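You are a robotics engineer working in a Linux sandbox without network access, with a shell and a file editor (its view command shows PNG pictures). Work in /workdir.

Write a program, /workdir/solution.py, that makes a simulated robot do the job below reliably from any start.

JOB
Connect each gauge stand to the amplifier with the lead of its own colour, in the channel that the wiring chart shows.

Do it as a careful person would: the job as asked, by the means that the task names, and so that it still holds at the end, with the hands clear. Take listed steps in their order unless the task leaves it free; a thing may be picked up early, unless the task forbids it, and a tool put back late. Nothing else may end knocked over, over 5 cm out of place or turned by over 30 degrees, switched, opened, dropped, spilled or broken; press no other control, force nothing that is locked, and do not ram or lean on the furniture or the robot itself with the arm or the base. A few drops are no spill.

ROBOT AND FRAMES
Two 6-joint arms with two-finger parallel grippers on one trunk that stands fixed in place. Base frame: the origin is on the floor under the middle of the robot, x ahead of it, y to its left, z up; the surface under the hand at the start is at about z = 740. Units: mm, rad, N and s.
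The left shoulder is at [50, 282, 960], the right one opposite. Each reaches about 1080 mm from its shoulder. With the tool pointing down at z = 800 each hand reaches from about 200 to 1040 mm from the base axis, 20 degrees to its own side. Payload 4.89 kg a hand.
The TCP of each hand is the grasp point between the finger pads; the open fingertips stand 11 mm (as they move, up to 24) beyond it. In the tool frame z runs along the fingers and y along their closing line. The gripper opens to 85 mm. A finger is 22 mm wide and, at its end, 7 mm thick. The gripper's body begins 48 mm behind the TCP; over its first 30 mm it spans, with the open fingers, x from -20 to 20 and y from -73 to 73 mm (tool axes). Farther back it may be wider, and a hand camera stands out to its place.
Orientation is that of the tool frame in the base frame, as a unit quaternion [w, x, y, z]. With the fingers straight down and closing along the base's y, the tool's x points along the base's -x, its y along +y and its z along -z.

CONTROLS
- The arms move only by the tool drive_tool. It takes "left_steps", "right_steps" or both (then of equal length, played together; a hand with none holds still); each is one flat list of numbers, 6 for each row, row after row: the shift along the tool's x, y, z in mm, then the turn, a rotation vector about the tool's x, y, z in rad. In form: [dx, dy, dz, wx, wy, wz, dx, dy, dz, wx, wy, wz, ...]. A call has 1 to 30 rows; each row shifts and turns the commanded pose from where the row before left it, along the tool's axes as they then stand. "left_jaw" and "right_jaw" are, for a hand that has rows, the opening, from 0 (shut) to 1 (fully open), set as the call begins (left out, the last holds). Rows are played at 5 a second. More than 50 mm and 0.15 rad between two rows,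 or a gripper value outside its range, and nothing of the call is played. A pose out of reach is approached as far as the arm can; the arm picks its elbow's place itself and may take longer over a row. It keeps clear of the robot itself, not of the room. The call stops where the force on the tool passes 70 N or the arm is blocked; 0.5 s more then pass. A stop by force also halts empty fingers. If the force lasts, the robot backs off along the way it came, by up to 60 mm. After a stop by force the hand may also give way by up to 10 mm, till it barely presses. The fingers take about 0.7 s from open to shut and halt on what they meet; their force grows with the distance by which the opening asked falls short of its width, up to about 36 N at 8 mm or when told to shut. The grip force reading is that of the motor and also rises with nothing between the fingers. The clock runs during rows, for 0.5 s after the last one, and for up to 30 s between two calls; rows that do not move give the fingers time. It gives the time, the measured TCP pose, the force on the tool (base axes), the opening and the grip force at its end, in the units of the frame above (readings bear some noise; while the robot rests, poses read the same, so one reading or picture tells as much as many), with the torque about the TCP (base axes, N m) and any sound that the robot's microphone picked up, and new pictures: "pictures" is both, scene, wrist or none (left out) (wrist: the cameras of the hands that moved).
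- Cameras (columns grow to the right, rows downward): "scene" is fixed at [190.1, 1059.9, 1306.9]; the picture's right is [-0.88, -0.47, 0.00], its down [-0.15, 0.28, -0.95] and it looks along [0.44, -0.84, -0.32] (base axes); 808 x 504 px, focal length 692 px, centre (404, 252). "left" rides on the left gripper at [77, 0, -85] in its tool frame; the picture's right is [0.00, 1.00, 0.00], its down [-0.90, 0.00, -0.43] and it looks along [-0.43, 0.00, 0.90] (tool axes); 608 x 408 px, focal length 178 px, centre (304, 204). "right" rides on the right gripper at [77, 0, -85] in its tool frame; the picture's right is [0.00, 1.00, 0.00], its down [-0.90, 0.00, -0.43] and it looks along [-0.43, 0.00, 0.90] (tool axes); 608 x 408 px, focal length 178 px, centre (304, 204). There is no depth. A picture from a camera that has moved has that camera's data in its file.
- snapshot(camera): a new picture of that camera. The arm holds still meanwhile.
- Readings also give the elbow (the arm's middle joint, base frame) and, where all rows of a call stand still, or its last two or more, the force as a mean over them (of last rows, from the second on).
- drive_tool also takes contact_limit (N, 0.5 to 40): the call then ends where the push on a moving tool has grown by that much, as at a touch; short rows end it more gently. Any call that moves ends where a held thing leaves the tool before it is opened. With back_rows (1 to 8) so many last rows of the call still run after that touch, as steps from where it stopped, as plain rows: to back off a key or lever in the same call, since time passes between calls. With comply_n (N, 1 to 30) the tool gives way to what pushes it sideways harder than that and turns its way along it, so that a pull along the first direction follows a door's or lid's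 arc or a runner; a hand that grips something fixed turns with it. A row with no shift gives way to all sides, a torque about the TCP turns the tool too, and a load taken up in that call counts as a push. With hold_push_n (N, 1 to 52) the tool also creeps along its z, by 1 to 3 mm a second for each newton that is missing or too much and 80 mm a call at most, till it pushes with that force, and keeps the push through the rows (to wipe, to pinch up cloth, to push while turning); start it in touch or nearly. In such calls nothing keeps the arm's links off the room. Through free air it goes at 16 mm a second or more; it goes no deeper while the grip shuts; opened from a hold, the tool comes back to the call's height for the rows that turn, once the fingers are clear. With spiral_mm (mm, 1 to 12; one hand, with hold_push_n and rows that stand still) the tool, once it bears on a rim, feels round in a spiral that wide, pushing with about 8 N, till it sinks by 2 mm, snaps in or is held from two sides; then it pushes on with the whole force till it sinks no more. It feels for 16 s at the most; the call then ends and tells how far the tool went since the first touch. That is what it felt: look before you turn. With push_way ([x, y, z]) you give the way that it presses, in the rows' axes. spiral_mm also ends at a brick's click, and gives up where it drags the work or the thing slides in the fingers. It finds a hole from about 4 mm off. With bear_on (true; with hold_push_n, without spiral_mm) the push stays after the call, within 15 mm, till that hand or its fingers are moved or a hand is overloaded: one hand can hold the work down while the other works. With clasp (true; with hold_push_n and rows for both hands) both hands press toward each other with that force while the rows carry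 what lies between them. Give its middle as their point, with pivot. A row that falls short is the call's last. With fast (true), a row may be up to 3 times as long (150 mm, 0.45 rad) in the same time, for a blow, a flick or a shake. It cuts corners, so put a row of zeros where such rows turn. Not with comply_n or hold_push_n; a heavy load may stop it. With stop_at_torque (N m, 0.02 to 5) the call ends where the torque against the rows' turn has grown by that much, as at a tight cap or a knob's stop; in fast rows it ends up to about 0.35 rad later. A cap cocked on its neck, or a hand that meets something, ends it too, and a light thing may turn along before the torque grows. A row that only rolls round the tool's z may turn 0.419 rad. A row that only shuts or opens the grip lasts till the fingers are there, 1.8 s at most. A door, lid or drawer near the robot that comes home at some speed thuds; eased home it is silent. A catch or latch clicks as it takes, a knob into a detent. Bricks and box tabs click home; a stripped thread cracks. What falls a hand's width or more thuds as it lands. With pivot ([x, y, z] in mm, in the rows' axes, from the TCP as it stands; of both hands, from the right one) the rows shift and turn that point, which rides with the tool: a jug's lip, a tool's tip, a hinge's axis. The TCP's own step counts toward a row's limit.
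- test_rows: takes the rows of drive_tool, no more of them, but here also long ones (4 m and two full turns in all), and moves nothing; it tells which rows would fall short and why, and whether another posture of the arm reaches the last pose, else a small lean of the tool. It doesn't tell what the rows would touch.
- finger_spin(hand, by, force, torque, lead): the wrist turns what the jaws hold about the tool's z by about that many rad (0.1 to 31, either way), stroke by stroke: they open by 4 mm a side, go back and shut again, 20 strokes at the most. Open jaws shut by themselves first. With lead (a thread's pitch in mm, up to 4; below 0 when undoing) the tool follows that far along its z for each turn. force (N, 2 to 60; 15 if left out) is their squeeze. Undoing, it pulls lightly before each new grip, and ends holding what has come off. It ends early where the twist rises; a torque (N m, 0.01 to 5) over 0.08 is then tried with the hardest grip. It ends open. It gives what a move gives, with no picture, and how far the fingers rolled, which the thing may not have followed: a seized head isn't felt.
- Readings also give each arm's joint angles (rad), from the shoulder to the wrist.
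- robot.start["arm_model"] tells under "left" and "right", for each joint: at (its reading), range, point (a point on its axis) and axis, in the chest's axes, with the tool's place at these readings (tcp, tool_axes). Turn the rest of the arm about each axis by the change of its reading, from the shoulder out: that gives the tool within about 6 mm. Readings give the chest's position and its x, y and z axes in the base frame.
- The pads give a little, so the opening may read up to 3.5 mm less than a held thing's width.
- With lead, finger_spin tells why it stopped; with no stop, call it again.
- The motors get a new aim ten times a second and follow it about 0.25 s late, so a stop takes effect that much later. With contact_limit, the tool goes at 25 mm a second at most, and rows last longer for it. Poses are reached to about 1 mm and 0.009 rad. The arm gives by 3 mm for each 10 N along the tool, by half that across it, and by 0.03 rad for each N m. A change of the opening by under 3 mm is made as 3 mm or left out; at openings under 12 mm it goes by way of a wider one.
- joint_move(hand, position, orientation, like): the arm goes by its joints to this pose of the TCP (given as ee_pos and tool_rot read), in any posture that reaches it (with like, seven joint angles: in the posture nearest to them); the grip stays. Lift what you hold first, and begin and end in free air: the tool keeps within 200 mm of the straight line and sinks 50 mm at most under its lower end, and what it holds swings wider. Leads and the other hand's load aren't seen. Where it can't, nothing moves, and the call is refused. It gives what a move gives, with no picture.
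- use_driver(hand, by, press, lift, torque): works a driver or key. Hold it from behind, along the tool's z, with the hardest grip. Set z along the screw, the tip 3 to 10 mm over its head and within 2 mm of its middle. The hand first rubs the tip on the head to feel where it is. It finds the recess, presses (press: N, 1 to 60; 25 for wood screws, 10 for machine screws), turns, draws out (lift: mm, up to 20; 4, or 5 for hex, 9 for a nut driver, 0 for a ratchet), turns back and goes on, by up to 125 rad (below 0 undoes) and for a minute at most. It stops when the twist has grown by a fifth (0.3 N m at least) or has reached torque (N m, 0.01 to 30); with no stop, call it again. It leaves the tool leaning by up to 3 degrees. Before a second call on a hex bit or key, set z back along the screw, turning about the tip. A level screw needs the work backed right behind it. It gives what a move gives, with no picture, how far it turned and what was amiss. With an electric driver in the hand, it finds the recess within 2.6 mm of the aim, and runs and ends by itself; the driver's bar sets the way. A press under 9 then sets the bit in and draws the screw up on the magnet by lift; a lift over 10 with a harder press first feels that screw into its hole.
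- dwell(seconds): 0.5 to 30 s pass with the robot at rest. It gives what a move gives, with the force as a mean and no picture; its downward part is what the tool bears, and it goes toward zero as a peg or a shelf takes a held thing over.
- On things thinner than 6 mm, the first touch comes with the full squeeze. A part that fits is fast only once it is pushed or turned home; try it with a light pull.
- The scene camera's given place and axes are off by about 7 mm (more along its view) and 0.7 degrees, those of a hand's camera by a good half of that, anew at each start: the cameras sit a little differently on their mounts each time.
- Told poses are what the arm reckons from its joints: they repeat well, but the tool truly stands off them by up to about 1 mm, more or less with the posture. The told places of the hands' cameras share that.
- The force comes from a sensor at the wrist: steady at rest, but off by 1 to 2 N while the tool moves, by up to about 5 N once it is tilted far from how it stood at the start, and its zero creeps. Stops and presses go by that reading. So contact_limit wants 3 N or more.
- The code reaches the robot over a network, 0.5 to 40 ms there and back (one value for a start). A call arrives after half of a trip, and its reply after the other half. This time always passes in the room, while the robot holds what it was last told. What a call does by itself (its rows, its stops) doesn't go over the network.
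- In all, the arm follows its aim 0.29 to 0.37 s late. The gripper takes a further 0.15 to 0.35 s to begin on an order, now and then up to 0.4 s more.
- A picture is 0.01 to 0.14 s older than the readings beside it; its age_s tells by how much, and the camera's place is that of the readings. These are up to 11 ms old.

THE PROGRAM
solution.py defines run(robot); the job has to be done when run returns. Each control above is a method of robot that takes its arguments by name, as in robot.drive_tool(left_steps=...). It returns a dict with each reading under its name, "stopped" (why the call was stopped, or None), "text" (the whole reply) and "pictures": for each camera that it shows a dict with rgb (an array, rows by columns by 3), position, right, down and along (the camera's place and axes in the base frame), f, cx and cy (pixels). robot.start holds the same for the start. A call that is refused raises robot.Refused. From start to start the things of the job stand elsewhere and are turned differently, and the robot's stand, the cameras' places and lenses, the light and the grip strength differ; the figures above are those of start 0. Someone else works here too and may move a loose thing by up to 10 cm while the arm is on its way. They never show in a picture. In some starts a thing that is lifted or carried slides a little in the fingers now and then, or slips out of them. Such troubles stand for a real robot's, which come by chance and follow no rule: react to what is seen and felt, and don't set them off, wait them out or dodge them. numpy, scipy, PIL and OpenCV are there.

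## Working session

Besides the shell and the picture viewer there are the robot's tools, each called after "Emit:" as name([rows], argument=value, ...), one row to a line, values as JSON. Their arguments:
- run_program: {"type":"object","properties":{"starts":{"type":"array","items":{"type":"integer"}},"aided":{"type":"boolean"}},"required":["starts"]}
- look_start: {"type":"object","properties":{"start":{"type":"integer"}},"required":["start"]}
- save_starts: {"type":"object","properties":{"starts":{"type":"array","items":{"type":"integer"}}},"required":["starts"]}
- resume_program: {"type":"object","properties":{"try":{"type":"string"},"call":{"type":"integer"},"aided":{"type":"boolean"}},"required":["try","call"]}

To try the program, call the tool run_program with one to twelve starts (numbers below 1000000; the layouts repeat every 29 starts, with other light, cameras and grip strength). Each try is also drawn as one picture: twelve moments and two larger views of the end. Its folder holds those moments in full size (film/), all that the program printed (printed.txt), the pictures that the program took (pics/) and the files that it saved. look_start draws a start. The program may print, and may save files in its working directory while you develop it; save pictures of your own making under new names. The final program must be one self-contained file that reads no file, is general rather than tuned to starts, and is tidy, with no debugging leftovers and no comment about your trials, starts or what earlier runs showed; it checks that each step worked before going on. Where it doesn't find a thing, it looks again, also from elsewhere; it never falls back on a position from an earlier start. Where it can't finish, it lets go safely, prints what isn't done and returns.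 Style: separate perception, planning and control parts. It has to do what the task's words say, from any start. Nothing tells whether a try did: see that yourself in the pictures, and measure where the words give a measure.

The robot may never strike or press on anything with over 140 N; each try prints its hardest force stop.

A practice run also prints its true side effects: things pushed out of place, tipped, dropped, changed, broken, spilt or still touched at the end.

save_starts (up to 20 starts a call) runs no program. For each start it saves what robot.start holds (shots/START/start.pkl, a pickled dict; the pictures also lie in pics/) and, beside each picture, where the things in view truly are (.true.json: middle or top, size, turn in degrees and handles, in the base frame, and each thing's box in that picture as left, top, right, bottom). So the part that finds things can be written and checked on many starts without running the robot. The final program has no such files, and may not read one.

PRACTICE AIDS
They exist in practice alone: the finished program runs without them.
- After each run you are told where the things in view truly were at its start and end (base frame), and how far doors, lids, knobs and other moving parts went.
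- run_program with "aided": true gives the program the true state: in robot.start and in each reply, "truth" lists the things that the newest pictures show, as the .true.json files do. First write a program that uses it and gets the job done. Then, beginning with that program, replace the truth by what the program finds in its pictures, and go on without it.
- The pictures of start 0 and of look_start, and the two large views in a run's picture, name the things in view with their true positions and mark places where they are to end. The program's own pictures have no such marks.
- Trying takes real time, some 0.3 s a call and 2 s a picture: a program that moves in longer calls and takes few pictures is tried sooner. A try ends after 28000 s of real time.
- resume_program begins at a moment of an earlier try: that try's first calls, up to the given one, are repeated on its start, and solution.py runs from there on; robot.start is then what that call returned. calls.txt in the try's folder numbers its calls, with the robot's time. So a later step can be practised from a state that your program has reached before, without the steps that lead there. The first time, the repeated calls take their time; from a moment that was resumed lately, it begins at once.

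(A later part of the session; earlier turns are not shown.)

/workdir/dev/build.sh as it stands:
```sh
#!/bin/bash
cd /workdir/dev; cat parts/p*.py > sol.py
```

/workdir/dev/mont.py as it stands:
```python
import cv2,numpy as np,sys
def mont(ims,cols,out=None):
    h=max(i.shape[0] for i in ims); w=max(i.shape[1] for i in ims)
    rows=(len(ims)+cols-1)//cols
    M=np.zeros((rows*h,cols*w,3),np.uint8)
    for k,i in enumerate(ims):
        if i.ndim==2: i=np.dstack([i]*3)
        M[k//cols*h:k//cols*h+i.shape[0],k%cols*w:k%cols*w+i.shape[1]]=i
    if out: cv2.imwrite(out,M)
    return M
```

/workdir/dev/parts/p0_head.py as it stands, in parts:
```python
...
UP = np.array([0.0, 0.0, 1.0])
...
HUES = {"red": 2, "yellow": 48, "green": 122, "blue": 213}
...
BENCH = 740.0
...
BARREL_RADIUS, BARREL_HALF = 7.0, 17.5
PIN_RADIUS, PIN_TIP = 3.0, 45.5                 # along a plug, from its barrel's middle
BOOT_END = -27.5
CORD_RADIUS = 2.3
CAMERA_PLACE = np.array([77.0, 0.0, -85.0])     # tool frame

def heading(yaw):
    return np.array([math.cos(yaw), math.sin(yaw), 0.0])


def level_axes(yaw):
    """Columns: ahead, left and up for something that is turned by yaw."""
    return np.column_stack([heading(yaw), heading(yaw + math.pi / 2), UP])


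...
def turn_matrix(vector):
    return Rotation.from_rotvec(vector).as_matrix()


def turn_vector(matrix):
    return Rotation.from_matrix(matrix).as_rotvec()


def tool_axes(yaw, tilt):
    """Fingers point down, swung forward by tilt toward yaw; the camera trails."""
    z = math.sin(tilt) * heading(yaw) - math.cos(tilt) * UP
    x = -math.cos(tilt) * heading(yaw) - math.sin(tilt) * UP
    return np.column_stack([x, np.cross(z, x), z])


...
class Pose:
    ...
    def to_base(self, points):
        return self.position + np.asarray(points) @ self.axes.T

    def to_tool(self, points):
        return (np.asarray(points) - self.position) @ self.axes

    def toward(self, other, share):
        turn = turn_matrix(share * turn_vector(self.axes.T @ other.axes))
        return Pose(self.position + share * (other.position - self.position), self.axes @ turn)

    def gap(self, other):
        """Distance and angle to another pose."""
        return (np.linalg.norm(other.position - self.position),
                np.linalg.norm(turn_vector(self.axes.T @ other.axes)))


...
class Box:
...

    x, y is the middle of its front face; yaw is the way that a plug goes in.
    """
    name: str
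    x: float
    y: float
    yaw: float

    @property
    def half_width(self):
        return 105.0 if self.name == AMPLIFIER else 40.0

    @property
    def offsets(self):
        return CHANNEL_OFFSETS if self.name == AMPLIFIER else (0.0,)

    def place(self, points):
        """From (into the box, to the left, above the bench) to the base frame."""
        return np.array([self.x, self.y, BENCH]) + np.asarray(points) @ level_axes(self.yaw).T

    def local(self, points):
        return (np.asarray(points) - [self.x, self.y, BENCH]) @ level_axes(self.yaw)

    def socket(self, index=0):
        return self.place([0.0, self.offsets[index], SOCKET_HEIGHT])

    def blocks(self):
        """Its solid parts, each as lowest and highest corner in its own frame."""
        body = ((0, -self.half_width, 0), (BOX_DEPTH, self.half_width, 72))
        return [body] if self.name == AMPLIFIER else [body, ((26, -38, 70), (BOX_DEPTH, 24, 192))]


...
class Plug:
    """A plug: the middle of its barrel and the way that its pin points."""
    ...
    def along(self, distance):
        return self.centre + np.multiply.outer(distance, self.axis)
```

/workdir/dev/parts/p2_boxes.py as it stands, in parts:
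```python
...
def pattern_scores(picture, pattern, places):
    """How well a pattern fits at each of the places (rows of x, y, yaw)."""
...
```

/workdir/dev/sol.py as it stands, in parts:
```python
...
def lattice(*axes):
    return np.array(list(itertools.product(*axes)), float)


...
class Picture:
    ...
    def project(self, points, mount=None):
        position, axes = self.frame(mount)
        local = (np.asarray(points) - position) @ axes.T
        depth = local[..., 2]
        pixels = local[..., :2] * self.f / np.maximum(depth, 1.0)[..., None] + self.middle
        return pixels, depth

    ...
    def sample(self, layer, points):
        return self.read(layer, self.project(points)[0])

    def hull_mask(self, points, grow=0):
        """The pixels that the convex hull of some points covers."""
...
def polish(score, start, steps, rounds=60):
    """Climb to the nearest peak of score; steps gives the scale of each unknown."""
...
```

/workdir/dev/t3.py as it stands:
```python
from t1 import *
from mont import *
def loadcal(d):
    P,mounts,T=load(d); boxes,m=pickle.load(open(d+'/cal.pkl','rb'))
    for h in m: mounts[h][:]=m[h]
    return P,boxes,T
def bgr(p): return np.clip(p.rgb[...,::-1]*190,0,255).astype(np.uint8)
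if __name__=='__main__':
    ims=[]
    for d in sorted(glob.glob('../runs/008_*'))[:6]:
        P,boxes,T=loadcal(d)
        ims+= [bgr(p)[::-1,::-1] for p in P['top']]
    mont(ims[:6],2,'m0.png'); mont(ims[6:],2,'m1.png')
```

```bash
cd /workdir; cat runs/009_start0/notes.txt | cut -c1-330
```

```text
pre 0 0 t 26.2 tip [-6.7  0.3  0. ] F [0.8, -0.6, 0.7] [0.04, 0.13, 0.03] None 
   in t 28.5 tip [8.7 0.6 0.1] F [-2.3, -0.2, 1.6] [-0.05, 0.09, -0.02] None 
pre 2 0 t 32.2 tip [-6.4  1.4 -0.1] F [1.1, -0.7, 0.5] [0.07, 0.16, 0.03] None 
   in t 34.5 tip [9.  0.4 0.2] F [-3.5, -2.8, 0.4] [-0.02, 0.19, -0.08] None 
pre 3 0 t 38.1 tip [-6.3  3.1  0. ] F [0.1, -0.8, 1.1] [0.07, 0.06, 0.04] None 
   in t 39.9 tip [-0.2  1.9 -0.4] F [0.0, -1.5, 0.4] [-0.06, 0.13, -0.08] None stopped in row 6 (left hand): the force on the tool changed by as much as was asked; the commanded pose now lies on the row's line, as far along as the tool got
pre 4 0 t 43.2 tip [-6.8  4.4 -0.2] F [0.4, -1.1, 1.3] [0.09, 0.11, 0.05] None 
   in t 44.8 tip [-1.4  4.4 -0.8] F [0.0, -1.1, 0.6] [0.1, 0.12, 0.04] None stopped in row 6 (left hand): the force on the tool changed by as much as was asked; the commanded pose now lies on the row's line, as far along as the tool got
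pre -3 0 t 48.3 tip [-6.1 -3.2  0.4] F [0.1, -0.5, 0.6] [0.03, 0.04, 0.03] None 
   in t 49.9 tip [-1.  -2.7  0.2] F [-0.4, 0.0, 1.1] [-0.01, 0.0, 0.02] None stopped in row 6 (left hand): the force on the tool changed by as much as was asked; the commanded pose now lies on the row's line, as far along as the tool got
pre 0 2 t 53.2 tip [-6.5  0.3  2.3] F [0.4, -0.7, 0.9] [0.05, 0.08, 0.03] None 
   in t 55.5 tip [ 9.  -0.2  2.3] F [-1.9, 0.3, 0.7] [-0.05, 0.11, 0.02] None 
pre 0 3 t 59.2 tip [-6.5 -0.3  2.4] F [0.2, -0.6, 0.8] [0.04, 0.04, 0.03] None 
   in t 61.5 tip [ 8.8 -0.2  2.2] F [-2.6, 0.9, 0.4] [0.03, 0.11, 0.05] None 
pre 0 -2 t 65.2 tip [-6.5  0.1 -1.6] F [1.2, -0.6, 1.2] [0.04, 0.21, 0.03] None 
   in t 66.8 tip [-1.2 -0.4 -2. ] F [-1.3, -0.6, 0.7] [0.03, 0.03, 0.03] None stopped in row 6 (left hand): the force on the tool changed by as much as was asked; the commanded pose now lies on the row's line, as far along as the tool got
pre 0 -3 t 70.1 tip [-6.5 -0.7 -2.8] F [1.0, -0.4, 0.4] [0.01, 0.14, 0.0] None 
   in t 71.7 tip [-1.2 -0.8 -3.2] F [0.2, -0.2, 1.0] [-0.02, 0.12, 0.0] None stopped in row 5 (left hand): the force on the tool changed by as much as was asked; the commanded pose now lies on the row's line, as far along as the tool got
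pre 0 4.5 t 75.2 tip [-6.4  0.6  4.4] F [0.2, -0.9, 0.7] [0.08, 0.04, 0.04] None 
   in t 77.5 tip [6.9 0.2 4.2] F [0.4, -1.1, -0.4] [0.05, 0.15, 0.01] None stopped in row 8 (left hand): the force on the tool changed by as much as was asked; the commanded pose now lies on the row's line, as far along as the tool got
pre spiral t 80.8 tip [-2.9  3.4  3.2] F [1.1, -0.2, 0.0] [-0.01, 0.15, 0.0] None 
spiral t 86.1 tip [10.3 -0.4  0.9] F [-0.2, -0.7, 0.3] [0.02, 0.08, 0.01] None stopped in row 5 (left hand): it sank and bears again, or is held from two sides; the commanded pose is now the measured one
time: 86.1
left_ee_pos: [795.3, 238.8, 808.1]
left_tool_rot: [0.152, 0.039, 0.988, -0.015]
left_force: [-0.2, -0.7, 0.3]
left_mean force: [-5.31, -0.44, 1.11]
left_wrist_torque: [0.02, 0.08, 0.01]
left_grip_width: 14.0
left_grasp_force: 36.0
left_joint angles: [0.056, 0.742, 0.0, 1.571, 2.618, 1.546, -0.019]
left_elbow: [346.0, 397.0, 1274.1]
right_ee_pos: [720.6, 19.1, 830.1]
right_tool_rot: [0.244, -0.547, 0.782, 0.171]
right_force: [-2.0, -2.7, 0.1]
right_mean force: [-2.19, -2.52, 0.08]
right_wrist_torque: [0.31, -0.24, -0.07]
right_grip_width: 85.0
right_grasp_force: 0.1
right_joint angles: [0.271, 0.777, 0.0, 1.557, 2.717, 1.089, -0.853]
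right_elbow: [345.0, -332.9, 1263.0]
left joints allow a turn about the tool's z of: [2.967, -2.967]
the left tool went since the first touch: [11.7, -3.1, -0.4]
chest position: [-0.1, 0.0, 959.8]
chest axes: [[1.0, 0.0, 0.0], [0.0, 1.0, 0.0], [0.0, 0.0, 1.0]]
stopped in row 5 (left hand): it sank and bears again, or is held from two sides; the commanded pose is now the measured one
push t 87.0 tip [10.2 -0.4  0.7] F [-6.2, -0.4, 2.1] [0.05, 0.2, 0.01] None 
push t 87.9 tip [10.3 -0.3  0.4] F [-10.9, 1.0, 2.1] [0.04, 0.25, 0.02] None 
push t 88.8 tip [14.2 -0.4 -0.5] F [-6.4, -0.1, 0.0] [0.05, 0.23, 0.04] None 
push t 89.7 tip [16.4  0.  -0.4] F [-5.4, 0.0, 1.2] [0.06, 0.15, 0.05] None 
push t 90.6 tip [17.3 -0.2 -0.6] F [-9.1, 0.6, 2.5] [0.07, 0.23, 0.04] None 
push t 91.5 tip [17.9  0.  -0.9] F [-13.1, 1.5, 3.2] [0.11, 0.22, 0.09] None 
push t 92.3 tip [18.9 -0.1 -1.1] F [-16.6, 1.6, 1.8] [0.02, 0.4, 0.02] None 
push t 93.2 tip [21.1 -0.1 -1.2] F [-14.9, 1.8, 0.6] [0.06, 0.34, 0.07] None 
push t 94.1 tip [23.7 -0.1 -1.3] F [-14.8, 1.4, 2.5] [0.11, 0.38, 0.09] None 
push t 95.0 tip [25.2 -0.2 -1.4] F [-15.0, 1.1, 2.8] [0.08, 0.36, 0.06] None 
push t 95.9 tip [27.5 -0.2 -1.4] F [-15.6, 1.4, 1.3] [0.13, 0.36, 0.08] None 
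push t 96.8 tip [28.9 -0.2 -1.6] F [-18.2, 2.1, 3.3] [0.06, 0.38, 0.08] snap 
pull t 97.7 tip [29.  -0.1 -1.5] F [-11.7, 0.5, 2.4] [0.11, 0.39, 0.12] None 
pull t 98.6 tip [29.  -0.1 -1.5] F [-12.2, 0.9, 2.2] [0.07, 0.29, 0.13] None 
pull t 99.5 tip [28.9 -0.2 -1.5] F [-6.5, -0.5, -0.1] [0.05, 0.31, 0.11] None 
pull t 100.4 tip [29.  -0.1 -1.3] F [-3.6, 0.2, -0.5] [0.08, 0.23, 0.11] None 
pull t 101.3 tip [29.  -0.2 -1.1] F [0.3, -1.0, -2.0] [0.1, 0.18, 0.1] None 
pull t 102.2 tip [29.  -0.1 -0.8] F [4.1, -2.1, -2.8] [0.11, 0.11, 0.05] None 
pull t 103.1 tip [28.9 -0.2 -0.5] F [6.4, -1.0, -3.7] [0.03, 0.04, 0.04] None 
pull t 104.0 tip [29.  -0.2 -0.2] F [10.5, -2.2, -4.8] [0.02, -0.08, 0.06] None 
pull t 104.8 tip [28.8  0.  -0. ] F [13.6, -1.7, -5.4] [0.03, -0.13, 0.08] None 
pull t 105.7 tip [28.7  0.   0.3] F [17.6, -2.9, -5.8] [0.02, -0.25, 0.11] None 
pull t 106.6 tip [28.5 -0.1  0.8] F [22.0, -4.2, -6.6] [0.0, -0.29, 0.12] None 
pull t 107.5 tip [27.3 -0.1  1.1] F [20.9, -3.4, -4.1] [0.09, -0.29, 0.14] None 
pull t 108.4 tip [27.3 -0.1  1.2] F [22.1, -4.4, -4.4] [0.04, -0.3, 0.12] None 
pull t 109.3 tip [25.7 -0.1  1.2] F [21.8, -5.1, -4.4] [0.07, -0.37, 0.11] None 
pull t 110.2 tip [24.5 -0.   1.3] F [21.3, -3.6, -4.4] [0.04, -0.39, 0.13] None 
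pull t 111.1 tip [23.5 -0.2  1.6] F [21.4, -3.0, -4.1] [0.02, -0.34, 0.14] None 
pull t 112.0 tip [22.2 -0.2  1.6] F [22.0, -3.4, -4.0] [0.07, -0.36, 0.14] None 
pull t 112.9 tip [21.  -0.   1.4] F [22.1, -3.3, -4.0] [0.07, -0.34, 0.15] None 
pull t 113.8 tip [19.8 -0.2  1.7] F [22.3, -4.4, -3.5] [-0.02, -0.39, 0.09] None 
pull t 114.7 tip [18.4 -0.1  1.7] F [21.4, -3.0, -4.1] [0.0, -0.4, 0.12] None 
pull t 115.5 tip [14.  -0.1  2.3] F [11.1, -1.3, -2.4] [0.08, -0.1, 0.08] None 
pull t 116.5 tip [12.7 -0.1  1.9] F [10.9, -3.2, -0.9] [0.11, -0.07, 0.04] None 
```

```bash
cd /workdir/dev; cat > t4.py <<'EOF'
from t3 import *
ims=[]
for d in sorted(glob.glob('../runs/008_*')):
    P,boxes,T=loadcal(d)
    for p in P['top']:
        out=[]
        for c in HUES:
            v=[]
            for t in T:
                if t['name']==c+' plug':
                    pts=np.array(t['centre'])+lattice(range(-12,13,2),range(-12,13,2),[0]); v.append(p.sample(p.chroma[c],pts).max())
            out.append('%s %s'%(c[0],np.round(v[:3],2)))
        print(d[-7:],*out)
    p=P['top'][0]
    g=lattice(np.arange(960,540,-1.5),np.arange(450,-450,-1.5),[747]).reshape(280,600,3)
    ims.append(np.clip(np.dstack([p.sample(p.rgb[...,k],g) for k in (2,1,0)])*190,0,255).astype(np.uint8))
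    ims.append(np.clip(sum(p.sample(p.chroma[c]/r,g) for c,r in zip(HUES,(.8,.7,.35,.6)))*255,0,255).astype(np.uint8))
mont(ims[4:],2,'m0.png')
EOF
python3 t4.py
```

```text
start13 r [1.04 1.04] y [0.75 0.69] g [0.44 0.43] b [0.74 0.75]
start13 r [0.94 0.93] y [0.75 0.69] g [0.38 0.37] b [0.8  0.78]
start16 r [1.08 1.06] y [0.81 0.76] g [0.46 0.45] b [0.73 0.71]
start16 r [0.94 0.92] y [0.74 0.72] g [0.39 0.38] b [0.79 0.81]
_start2 r [0.98 0.97] y [0.72 0.67] g [0.42 0.41] b [0.72 0.71]
_start2 r [0.9  0.87] y [0.95 0.87] g [0.37 0.37] b [0.8  0.79]
start22 r [0.93 0.9 ] y [0.67 0.63] g [0.4  0.38] b [0.61 0.62]
start22 r [0.87 0.85] y [0.76 0.71] g [0.38 0.36] b [0.72 0.74]
start30 r [1. 1.] y [0.79 0.75] g [0.43 0.41] b [0.7 0.7]
start30 r [0.85 0.81] y [0.75 0.77] g [0.41 0.41] b [0.72 0.72]
_start8 r [0.91 0.91] y [0.59 0.6 ] g [0.38 0.38] b [0.58 0.65]
_start8 r [0.87 0.86] y [0.58 0.6 ] g [0.34 0.34] b [0.52 0.72]
```

View /workdir/dev/m0.png

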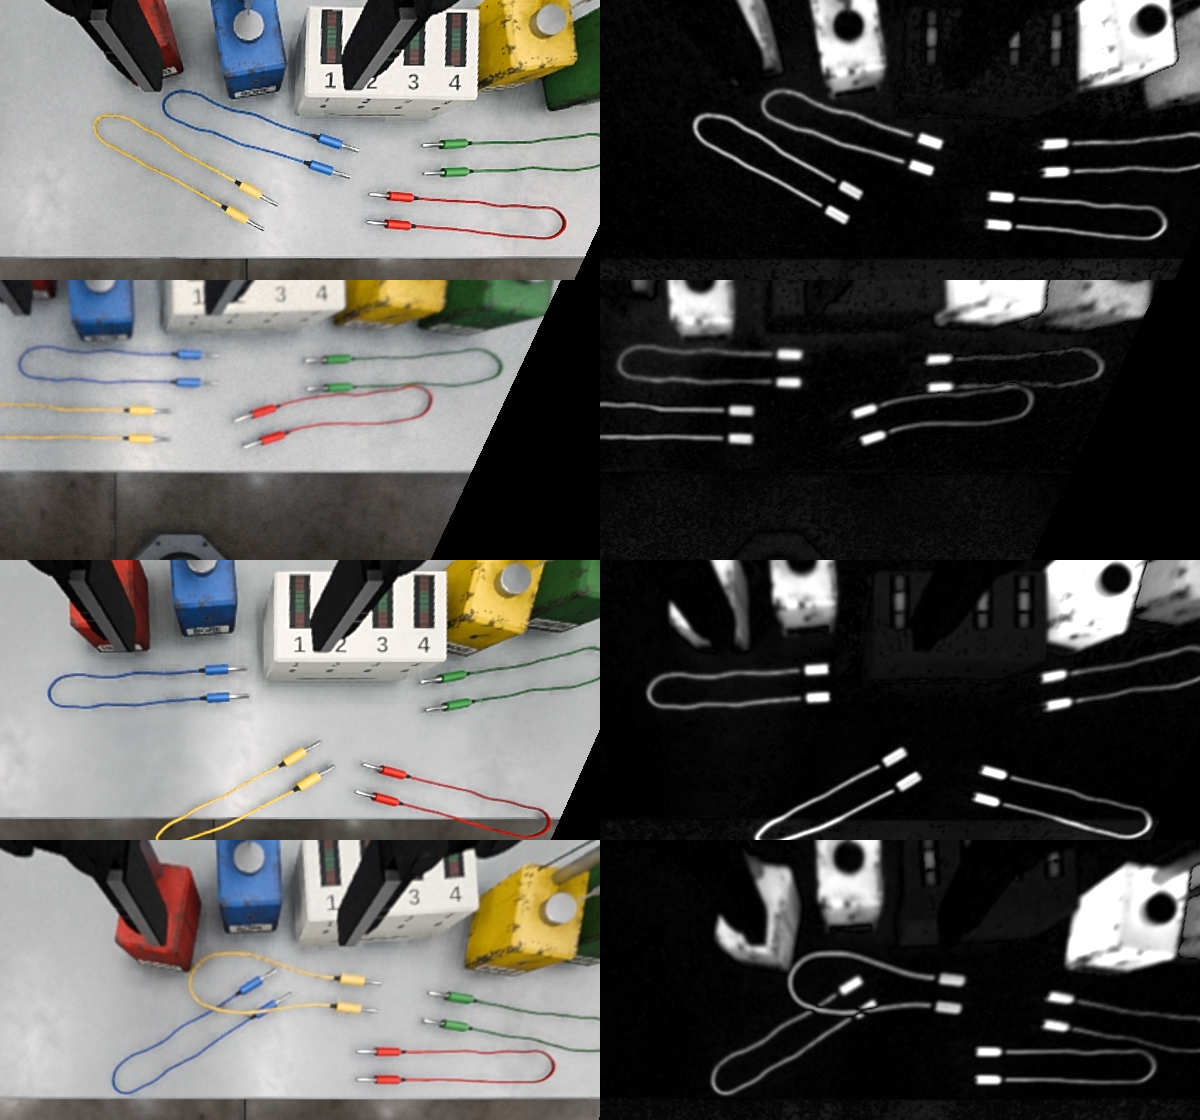

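```bash
cd /workdir/dev; python3 - <<'EOF'
import re
p='parts/p0_head.py'; s=open(p).read()
s=s.replace('''    def toward(self, other, share):
        turn = turn_matrix(share * turn_vector(self.axes.T @ other.axes))
        return Pose(self.position + share * (other.position - self.position), self.axes @ turn)
''','''    @property
    def angles(self):
        """Yaw, tilt and sideways lean."""
        return Rotation.from_matrix(self.axes @ tool_axes(0, 0)).as_euler("ZYX") * [1, -1, 1]

    def toward(self, other, share):
        """A pose in between; the wrist turns by way of straight ahead."""
        angles = self.angles + share * (other.angles - self.angles)
        axes = Rotation.from_euler("ZYX", angles * [1, -1, 1]).as_matrix() @ tool_axes(0, 0)
        return Pose(self.position + share * (other.position - self.position), axes)
''')
s=s.replace('''                np.linalg.norm(turn_vector(self.axes.T @ other.axes)))
''','''                np.linalg.norm(other.angles - self.angles))


def subdivide(poses, step, turn):
    """The poses after the first, with more between them: step mm and turn rad apart at most."""
    fine = []
    for start, end in zip(poses, poses[1:]):
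        distance, angle = start.gap(end)
        count = max(1, math.ceil(distance / step), math.ceil(angle / turn))
        fine += [start.toward(end, (k + 1) / count) for k in range(count)]
    return fine
''')
s=s.replace('''        return self.centre + np.multiply.outer(distance, self.axis)
''','''        return self.centre + np.multiply.outer(distance, self.axis)

    def balls(self):
        """The plug as balls: rows of x, y, z, radius."""
        places, radii = np.array([(-23, 4.5), (-11, 7), (0, 7), (11, 7), (24, 3), (33, 3), (42.5, 3)]).T
        return np.column_stack([self.along(places), radii])

    def in_tool(self, tool):
        return replace(self, centre=tool.to_tool(self.centre), axis=self.axis @ tool.axes)

    def in_base(self, tool):
        return replace(self, centre=tool.to_base(self.centre), axis=tool.axes @ self.axis)


def lying_plug(colour, x, y, yaw, score=0.0):
    return Plug(colour, np.array([x, y, BENCH + BARREL_RADIUS]), heading(yaw), score)


def entering_plug(colour, box, index, depth):
    """A plug in line with a socket, with its pin's tip depth mm inside."""
    axis = heading(box.yaw)
    return Plug(colour, box.socket(index) + (depth - PIN_TIP) * axis, axis)
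''')
s=s.replace("BOOT_END = -27.5\n","BOOT_END = -27.5\nHOME_DEPTH = PIN_TIP - BARREL_HALF\n")
open(p,'w').write(s)
EOF
cat > parts/p4_plugs.py <<'EOF'
# ----------------------------------------------------------------------------
# Perception: plugs and cords
# ----------------------------------------------------------------------------

LEAD_CHROMA = {"red": 0.7, "yellow": 0.55, "green": 0.3, "blue": 0.55}
MAP_STEP = 2.0


def lead_paint(picture, colour):
    """How much of each pixel a lead of this colour fills."""
    return np.clip(picture.chroma[colour] / LEAD_CHROMA[colour], 0, 1)


def bench_view(picture, boxes, seated=()):
    """The pixels in which neither the gripper, a box nor a seated plug hides the bench."""
    shown = picture.clear > 0
    for box in boxes.values():
        for low, high in box.blocks():
            shown &= ~picture.hull_mask(box.place(lattice(*zip(low, high))), grow=2)
    for plug in seated:
        corners = lattice([-BARREL_HALF, BARREL_HALF], [-9, 9], [-9, 9])
        shown &= ~picture.hull_mask(plug.centre + corners @ level_axes(plug.yaw).T)
    return shown.astype(np.float32)


def plug_pattern(picture, colour, shown):
    """What a lying plug looks like: groups of (layer, points in its own frame, weight)."""
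    paint = lead_paint(picture, colour) * shown
    others = np.max([picture.colour[name] for name in HUES if name != colour], axis=0) * shown
    dark = np.clip((0.75 - picture.bright) / 0.4, 0, 1) * (1 - paint) * shown
    level = [BARREL_RADIUS]
    return [(np.maximum(paint, 0.4 * others), lattice(range(-14, 15, 7), [-4.5, 0, 4.5], level), 0.75),
            (paint, lattice([-12, -4, 4, 12], [-11.5, 11.5], level), -0.5),
            (paint, lattice([25, 30, 36, 42], [-2, 2], level), -0.4),
            (paint, lattice([-24], [-7, 7], level), -0.2),
            (dark, lattice([-25, -23], [0], level), 0.15),
            (ndimage.maximum_filter(paint, 3), lattice([-34, -39], [0], [6]), 0.2)]


def outline_score(picture, paint, plug):
    """How sharply the paint ends along the outline that this plug's barrel would have."""
    angles = np.arange(24) * math.pi / 12
    across = np.cross(plug.axis, [0.0, 1.0, 0.0] if abs(plug.axis[2]) > 0.9 else UP)
    across /= np.linalg.norm(across)
    rim = np.outer(np.cos(angles), across) + np.outer(np.sin(angles), np.cross(plug.axis, across))
    ends = plug.along(np.array([-BARREL_HALF, BARREL_HALF]))
    pixels, _ = picture.project((ends[:, None] + BARREL_RADIUS * rim).reshape(-1, 3))
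    hull = cv2.convexHull(pixels.astype(np.float32))[:, 0]
    edges = np.roll(hull, -1, axis=0) - hull
    lengths = np.linalg.norm(edges, axis=1)
    outward = edges[:, ::-1] * [1, -1] / np.maximum(lengths, 1e-6)[:, None]
    points = hull + np.multiply.outer((np.arange(6) + 0.5) / 6, edges)
    step = picture.read(paint, points - 1.3 * outward) - picture.read(paint, points + 1.3 * outward)
    return (step.mean(axis=0) * lengths).sum() / lengths.sum()


def fit_lying_plug(picture, colour, pattern, seed, reach):
    """The plug that fits best within reach mm of a seed point on the bench."""
    shifts = np.arange(-reach, reach + 1, 3)
    places = lattice(seed[0] + shifts, seed[1] + shifts, np.arange(-12, 12) * math.pi / 12)
    start = places[np.argmax(pattern_scores(picture, pattern, places))]
    paint = pattern[1][0]

    def likeness(place):
        return pattern_scores(picture, pattern, place[None])[0]

    place, _ = polish(lambda p: likeness(p) + outline_score(picture, paint, lying_plug(colour, *p)),
                      start, (1.5, 1.5, 0.08), rounds=25)
    return lying_plug(colour, *place, likeness(place))


class BenchMap:
    """The bench from above, on a grid: where leads lie and where it is bare."""

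    def __init__(self, pictures, boxes, seated, low=(480, -640), high=(1000, 640)):
        self.low = np.array(low, float)
        xs, ys = (np.arange(a, b, MAP_STEP) for a, b in zip(low, high))
        self.points = lattice(xs, ys, [BENCH + 4]).reshape(len(xs), len(ys), 3)
        self.views = [(picture, bench_view(picture, boxes, seated)) for picture in pictures]
        self.cords = np.zeros(self.points.shape[:2], bool)
        self.bare = np.zeros(self.points.shape[:2], bool)
        nearest = np.full(self.bare.shape, np.inf)
        for picture, shown in self.views:
            pixels, depth = picture.project(self.points)
            distance = np.linalg.norm(self.points - picture.eye, axis=2)
            better = (picture.read(shown, pixels) > 0.99) & (depth > 20) & (distance < nearest)
            paint = picture.read(np.max([lead_paint(picture, name) for name in HUES], axis=0), pixels)
            pale = picture.read(picture.pale, pixels)
            self.cords[better] = paint[better] > 0.25
            self.bare[better] = (paint[better] < 0.18) & (pale[better] > 0.6)
            nearest[better] = distance[better]

    def read(self, layer, points):
        cells = np.round((np.asarray(points)[..., :2] - self.low) / MAP_STEP).astype(int)
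        return layer[tuple(np.moveaxis(np.clip(cells, 0, np.array(layer.shape) - 1), -1, 0))]

    def plugs(self, colour, least=0.6):
        """The lying plugs of a colour, the surest first."""
        fits = []
        for picture, shown in self.views:
            pattern = plug_pattern(picture, colour, shown)
            pixels, depth = picture.project(self.points + 3 * UP)
            paint = picture.read(pattern[1][0], pixels) * (depth > 20)
            mass = cv2.GaussianBlur(paint, (0, 0), 6 / MAP_STEP)
            peaks = np.argwhere((mass == ndimage.maximum_filter(mass, 11)) & (mass > 0.3))
            for cell in sorted(peaks, key=lambda c: -mass[tuple(c)])[:5]:
                plug = fit_lying_plug(picture, colour, pattern, self.points[tuple(cell)], 9)
                if plug.score > least:
                    fits.append((plug.score - np.linalg.norm(plug.centre - picture.eye) / 1500, plug))
        found = []
        for _, plug in sorted(fits, key=lambda fit: -fit[0]):
            if all(np.linalg.norm(plug.centre - other.centre) > 12 for other in found):
                found.append(plug)
        return found


def slide_along(picture, plug, reach):
    """How far a plug sits from its supposed place along its axis, and how well it shows."""
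    paint = lead_paint(picture, plug.colour)
    dark = np.clip((0.6 - picture.bright) / 0.4, 0, 1) * (1 - picture.colour[plug.colour])
    slides = np.arange(-reach, reach + 0.1, 0.5)
    scores = [outline_score(picture, paint, replace(plug, centre=plug.along(slide)))
              + 0.25 * picture.sample(dark, plug.along(slide + np.array([-26.0, -23.5, -21.0]))).mean()
              for slide in slides]
    return slides[np.argmax(scores)], max(scores)


EOF
./build.sh; cat > t5.py <<'EOF'
from t3 import *
ims=[]
for d in sorted(glob.glob('../runs/008_*')):
    P,boxes,T=loadcal(d); t0=time.time()
    m=BenchMap(P['top'],boxes,[]); out=[]
    im=np.dstack([m.bare*160+m.cords*60,m.bare*160,m.bare*160+m.cords*255]).astype(np.uint8)
    for c in HUES:
        for p in m.plugs(c,0.35):
            e=min((p.along(8)-t['centre'] for t in T if t['name']==c+' plug'),key=np.linalg.norm)
            out.append('%s%.2f(%.0f,%.0f)'%(c[0],p.score,*(e@level_axes(p.yaw))[:2]))
            a,b=[tuple(((p.along(k)[:2]-m.low)/2)[::-1].round().astype(int)) for k in (0,45)]
            cv2.arrowedLine(im,a,b,(0,255,0),1)
    print(d[-7:],'%.1fs'%(time.time()-t0),*out); ims.append(im[::-1,::-1])
mont(ims,2,'m0.png')
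EOF
python3 t5.py
```

```text
start13 1.0s r1.03(-2,1) r1.00(-2,0) y1.04(-2,-0) y1.03(-2,-0) y0.52(233,1) y0.50(-180,24) y0.53(69,-5) y0.51(69,4) y0.43(37,259) g0.93(-1,-0) g0.88(-2,0) g0.40(200,155) b1.02(-1,-0) b0.98(-2,0)
start16 1.1s r1.03(-1,0) r0.99(-1,0) r0.38(244,-62) y1.06(-2,-0) y1.04(-1,-0) y0.55(248,32) y0.53(-174,26) y0.48(162,-14) y0.54(231,-2) y0.51(237,-74) g1.01(-1,-0) g0.99(-2,-1) g0.39(234,-100) b1.02(-0,-0) b0.98(-0,-0) b0.36(98,-2)
_start2 1.1s r1.03(-3,-0) r0.98(-1,-1) r0.36(242,-78) y1.08(-2,1) y1.06(-2,1) y0.47(167,-13) y0.45(181,14) y0.47(230,-114) y0.52(69,3) y0.56(245,42) y0.46(-166,-18) g0.97(-2,-0) g0.95(-1,-1) g0.43(234,-96) b1.00(-1,-0) b0.96(-1,1) b0.52(64,2)
start22 0.8s r0.98(0,-1) r0.96(-0,-0) y0.95(-2,0) y0.91(-2,0) y0.49(69,3) y0.42(240,-68) y0.36(-124,21) g0.96(-1,-0) g0.96(-1,0) b0.88(-4,0) b0.87(-3,0)
start30 1.2s r0.99(-2,0) r0.96(-1,-0) r0.52(251,-33) r0.51(230,-2) r0.50(-138,8) r0.47(66,-249) y1.07(-1,-1) y1.05(-1,-0) y0.57(-191,-90) y0.56(-197,114) y0.57(66,7) y0.49(197,9) y0.54(-135,26) y0.57(-178,114) g0.90(-2,-0) g0.86(-3,-0) g0.39(236,-89) b0.93(-2,0) b0.91(-2,0)
_start8 1.0s r0.97(-0,0) r0.94(-1,0) y0.93(-1,1) y0.92(-0,1) y0.45(-156,-28) y0.43(198,8) y0.41(-166,64) y0.44(125,-2) y0.42(206,-84) y0.38(184,158) g0.91(-2,0) g0.88(-2,-0) b0.87(-1,0) b0.58(-1,2)
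```

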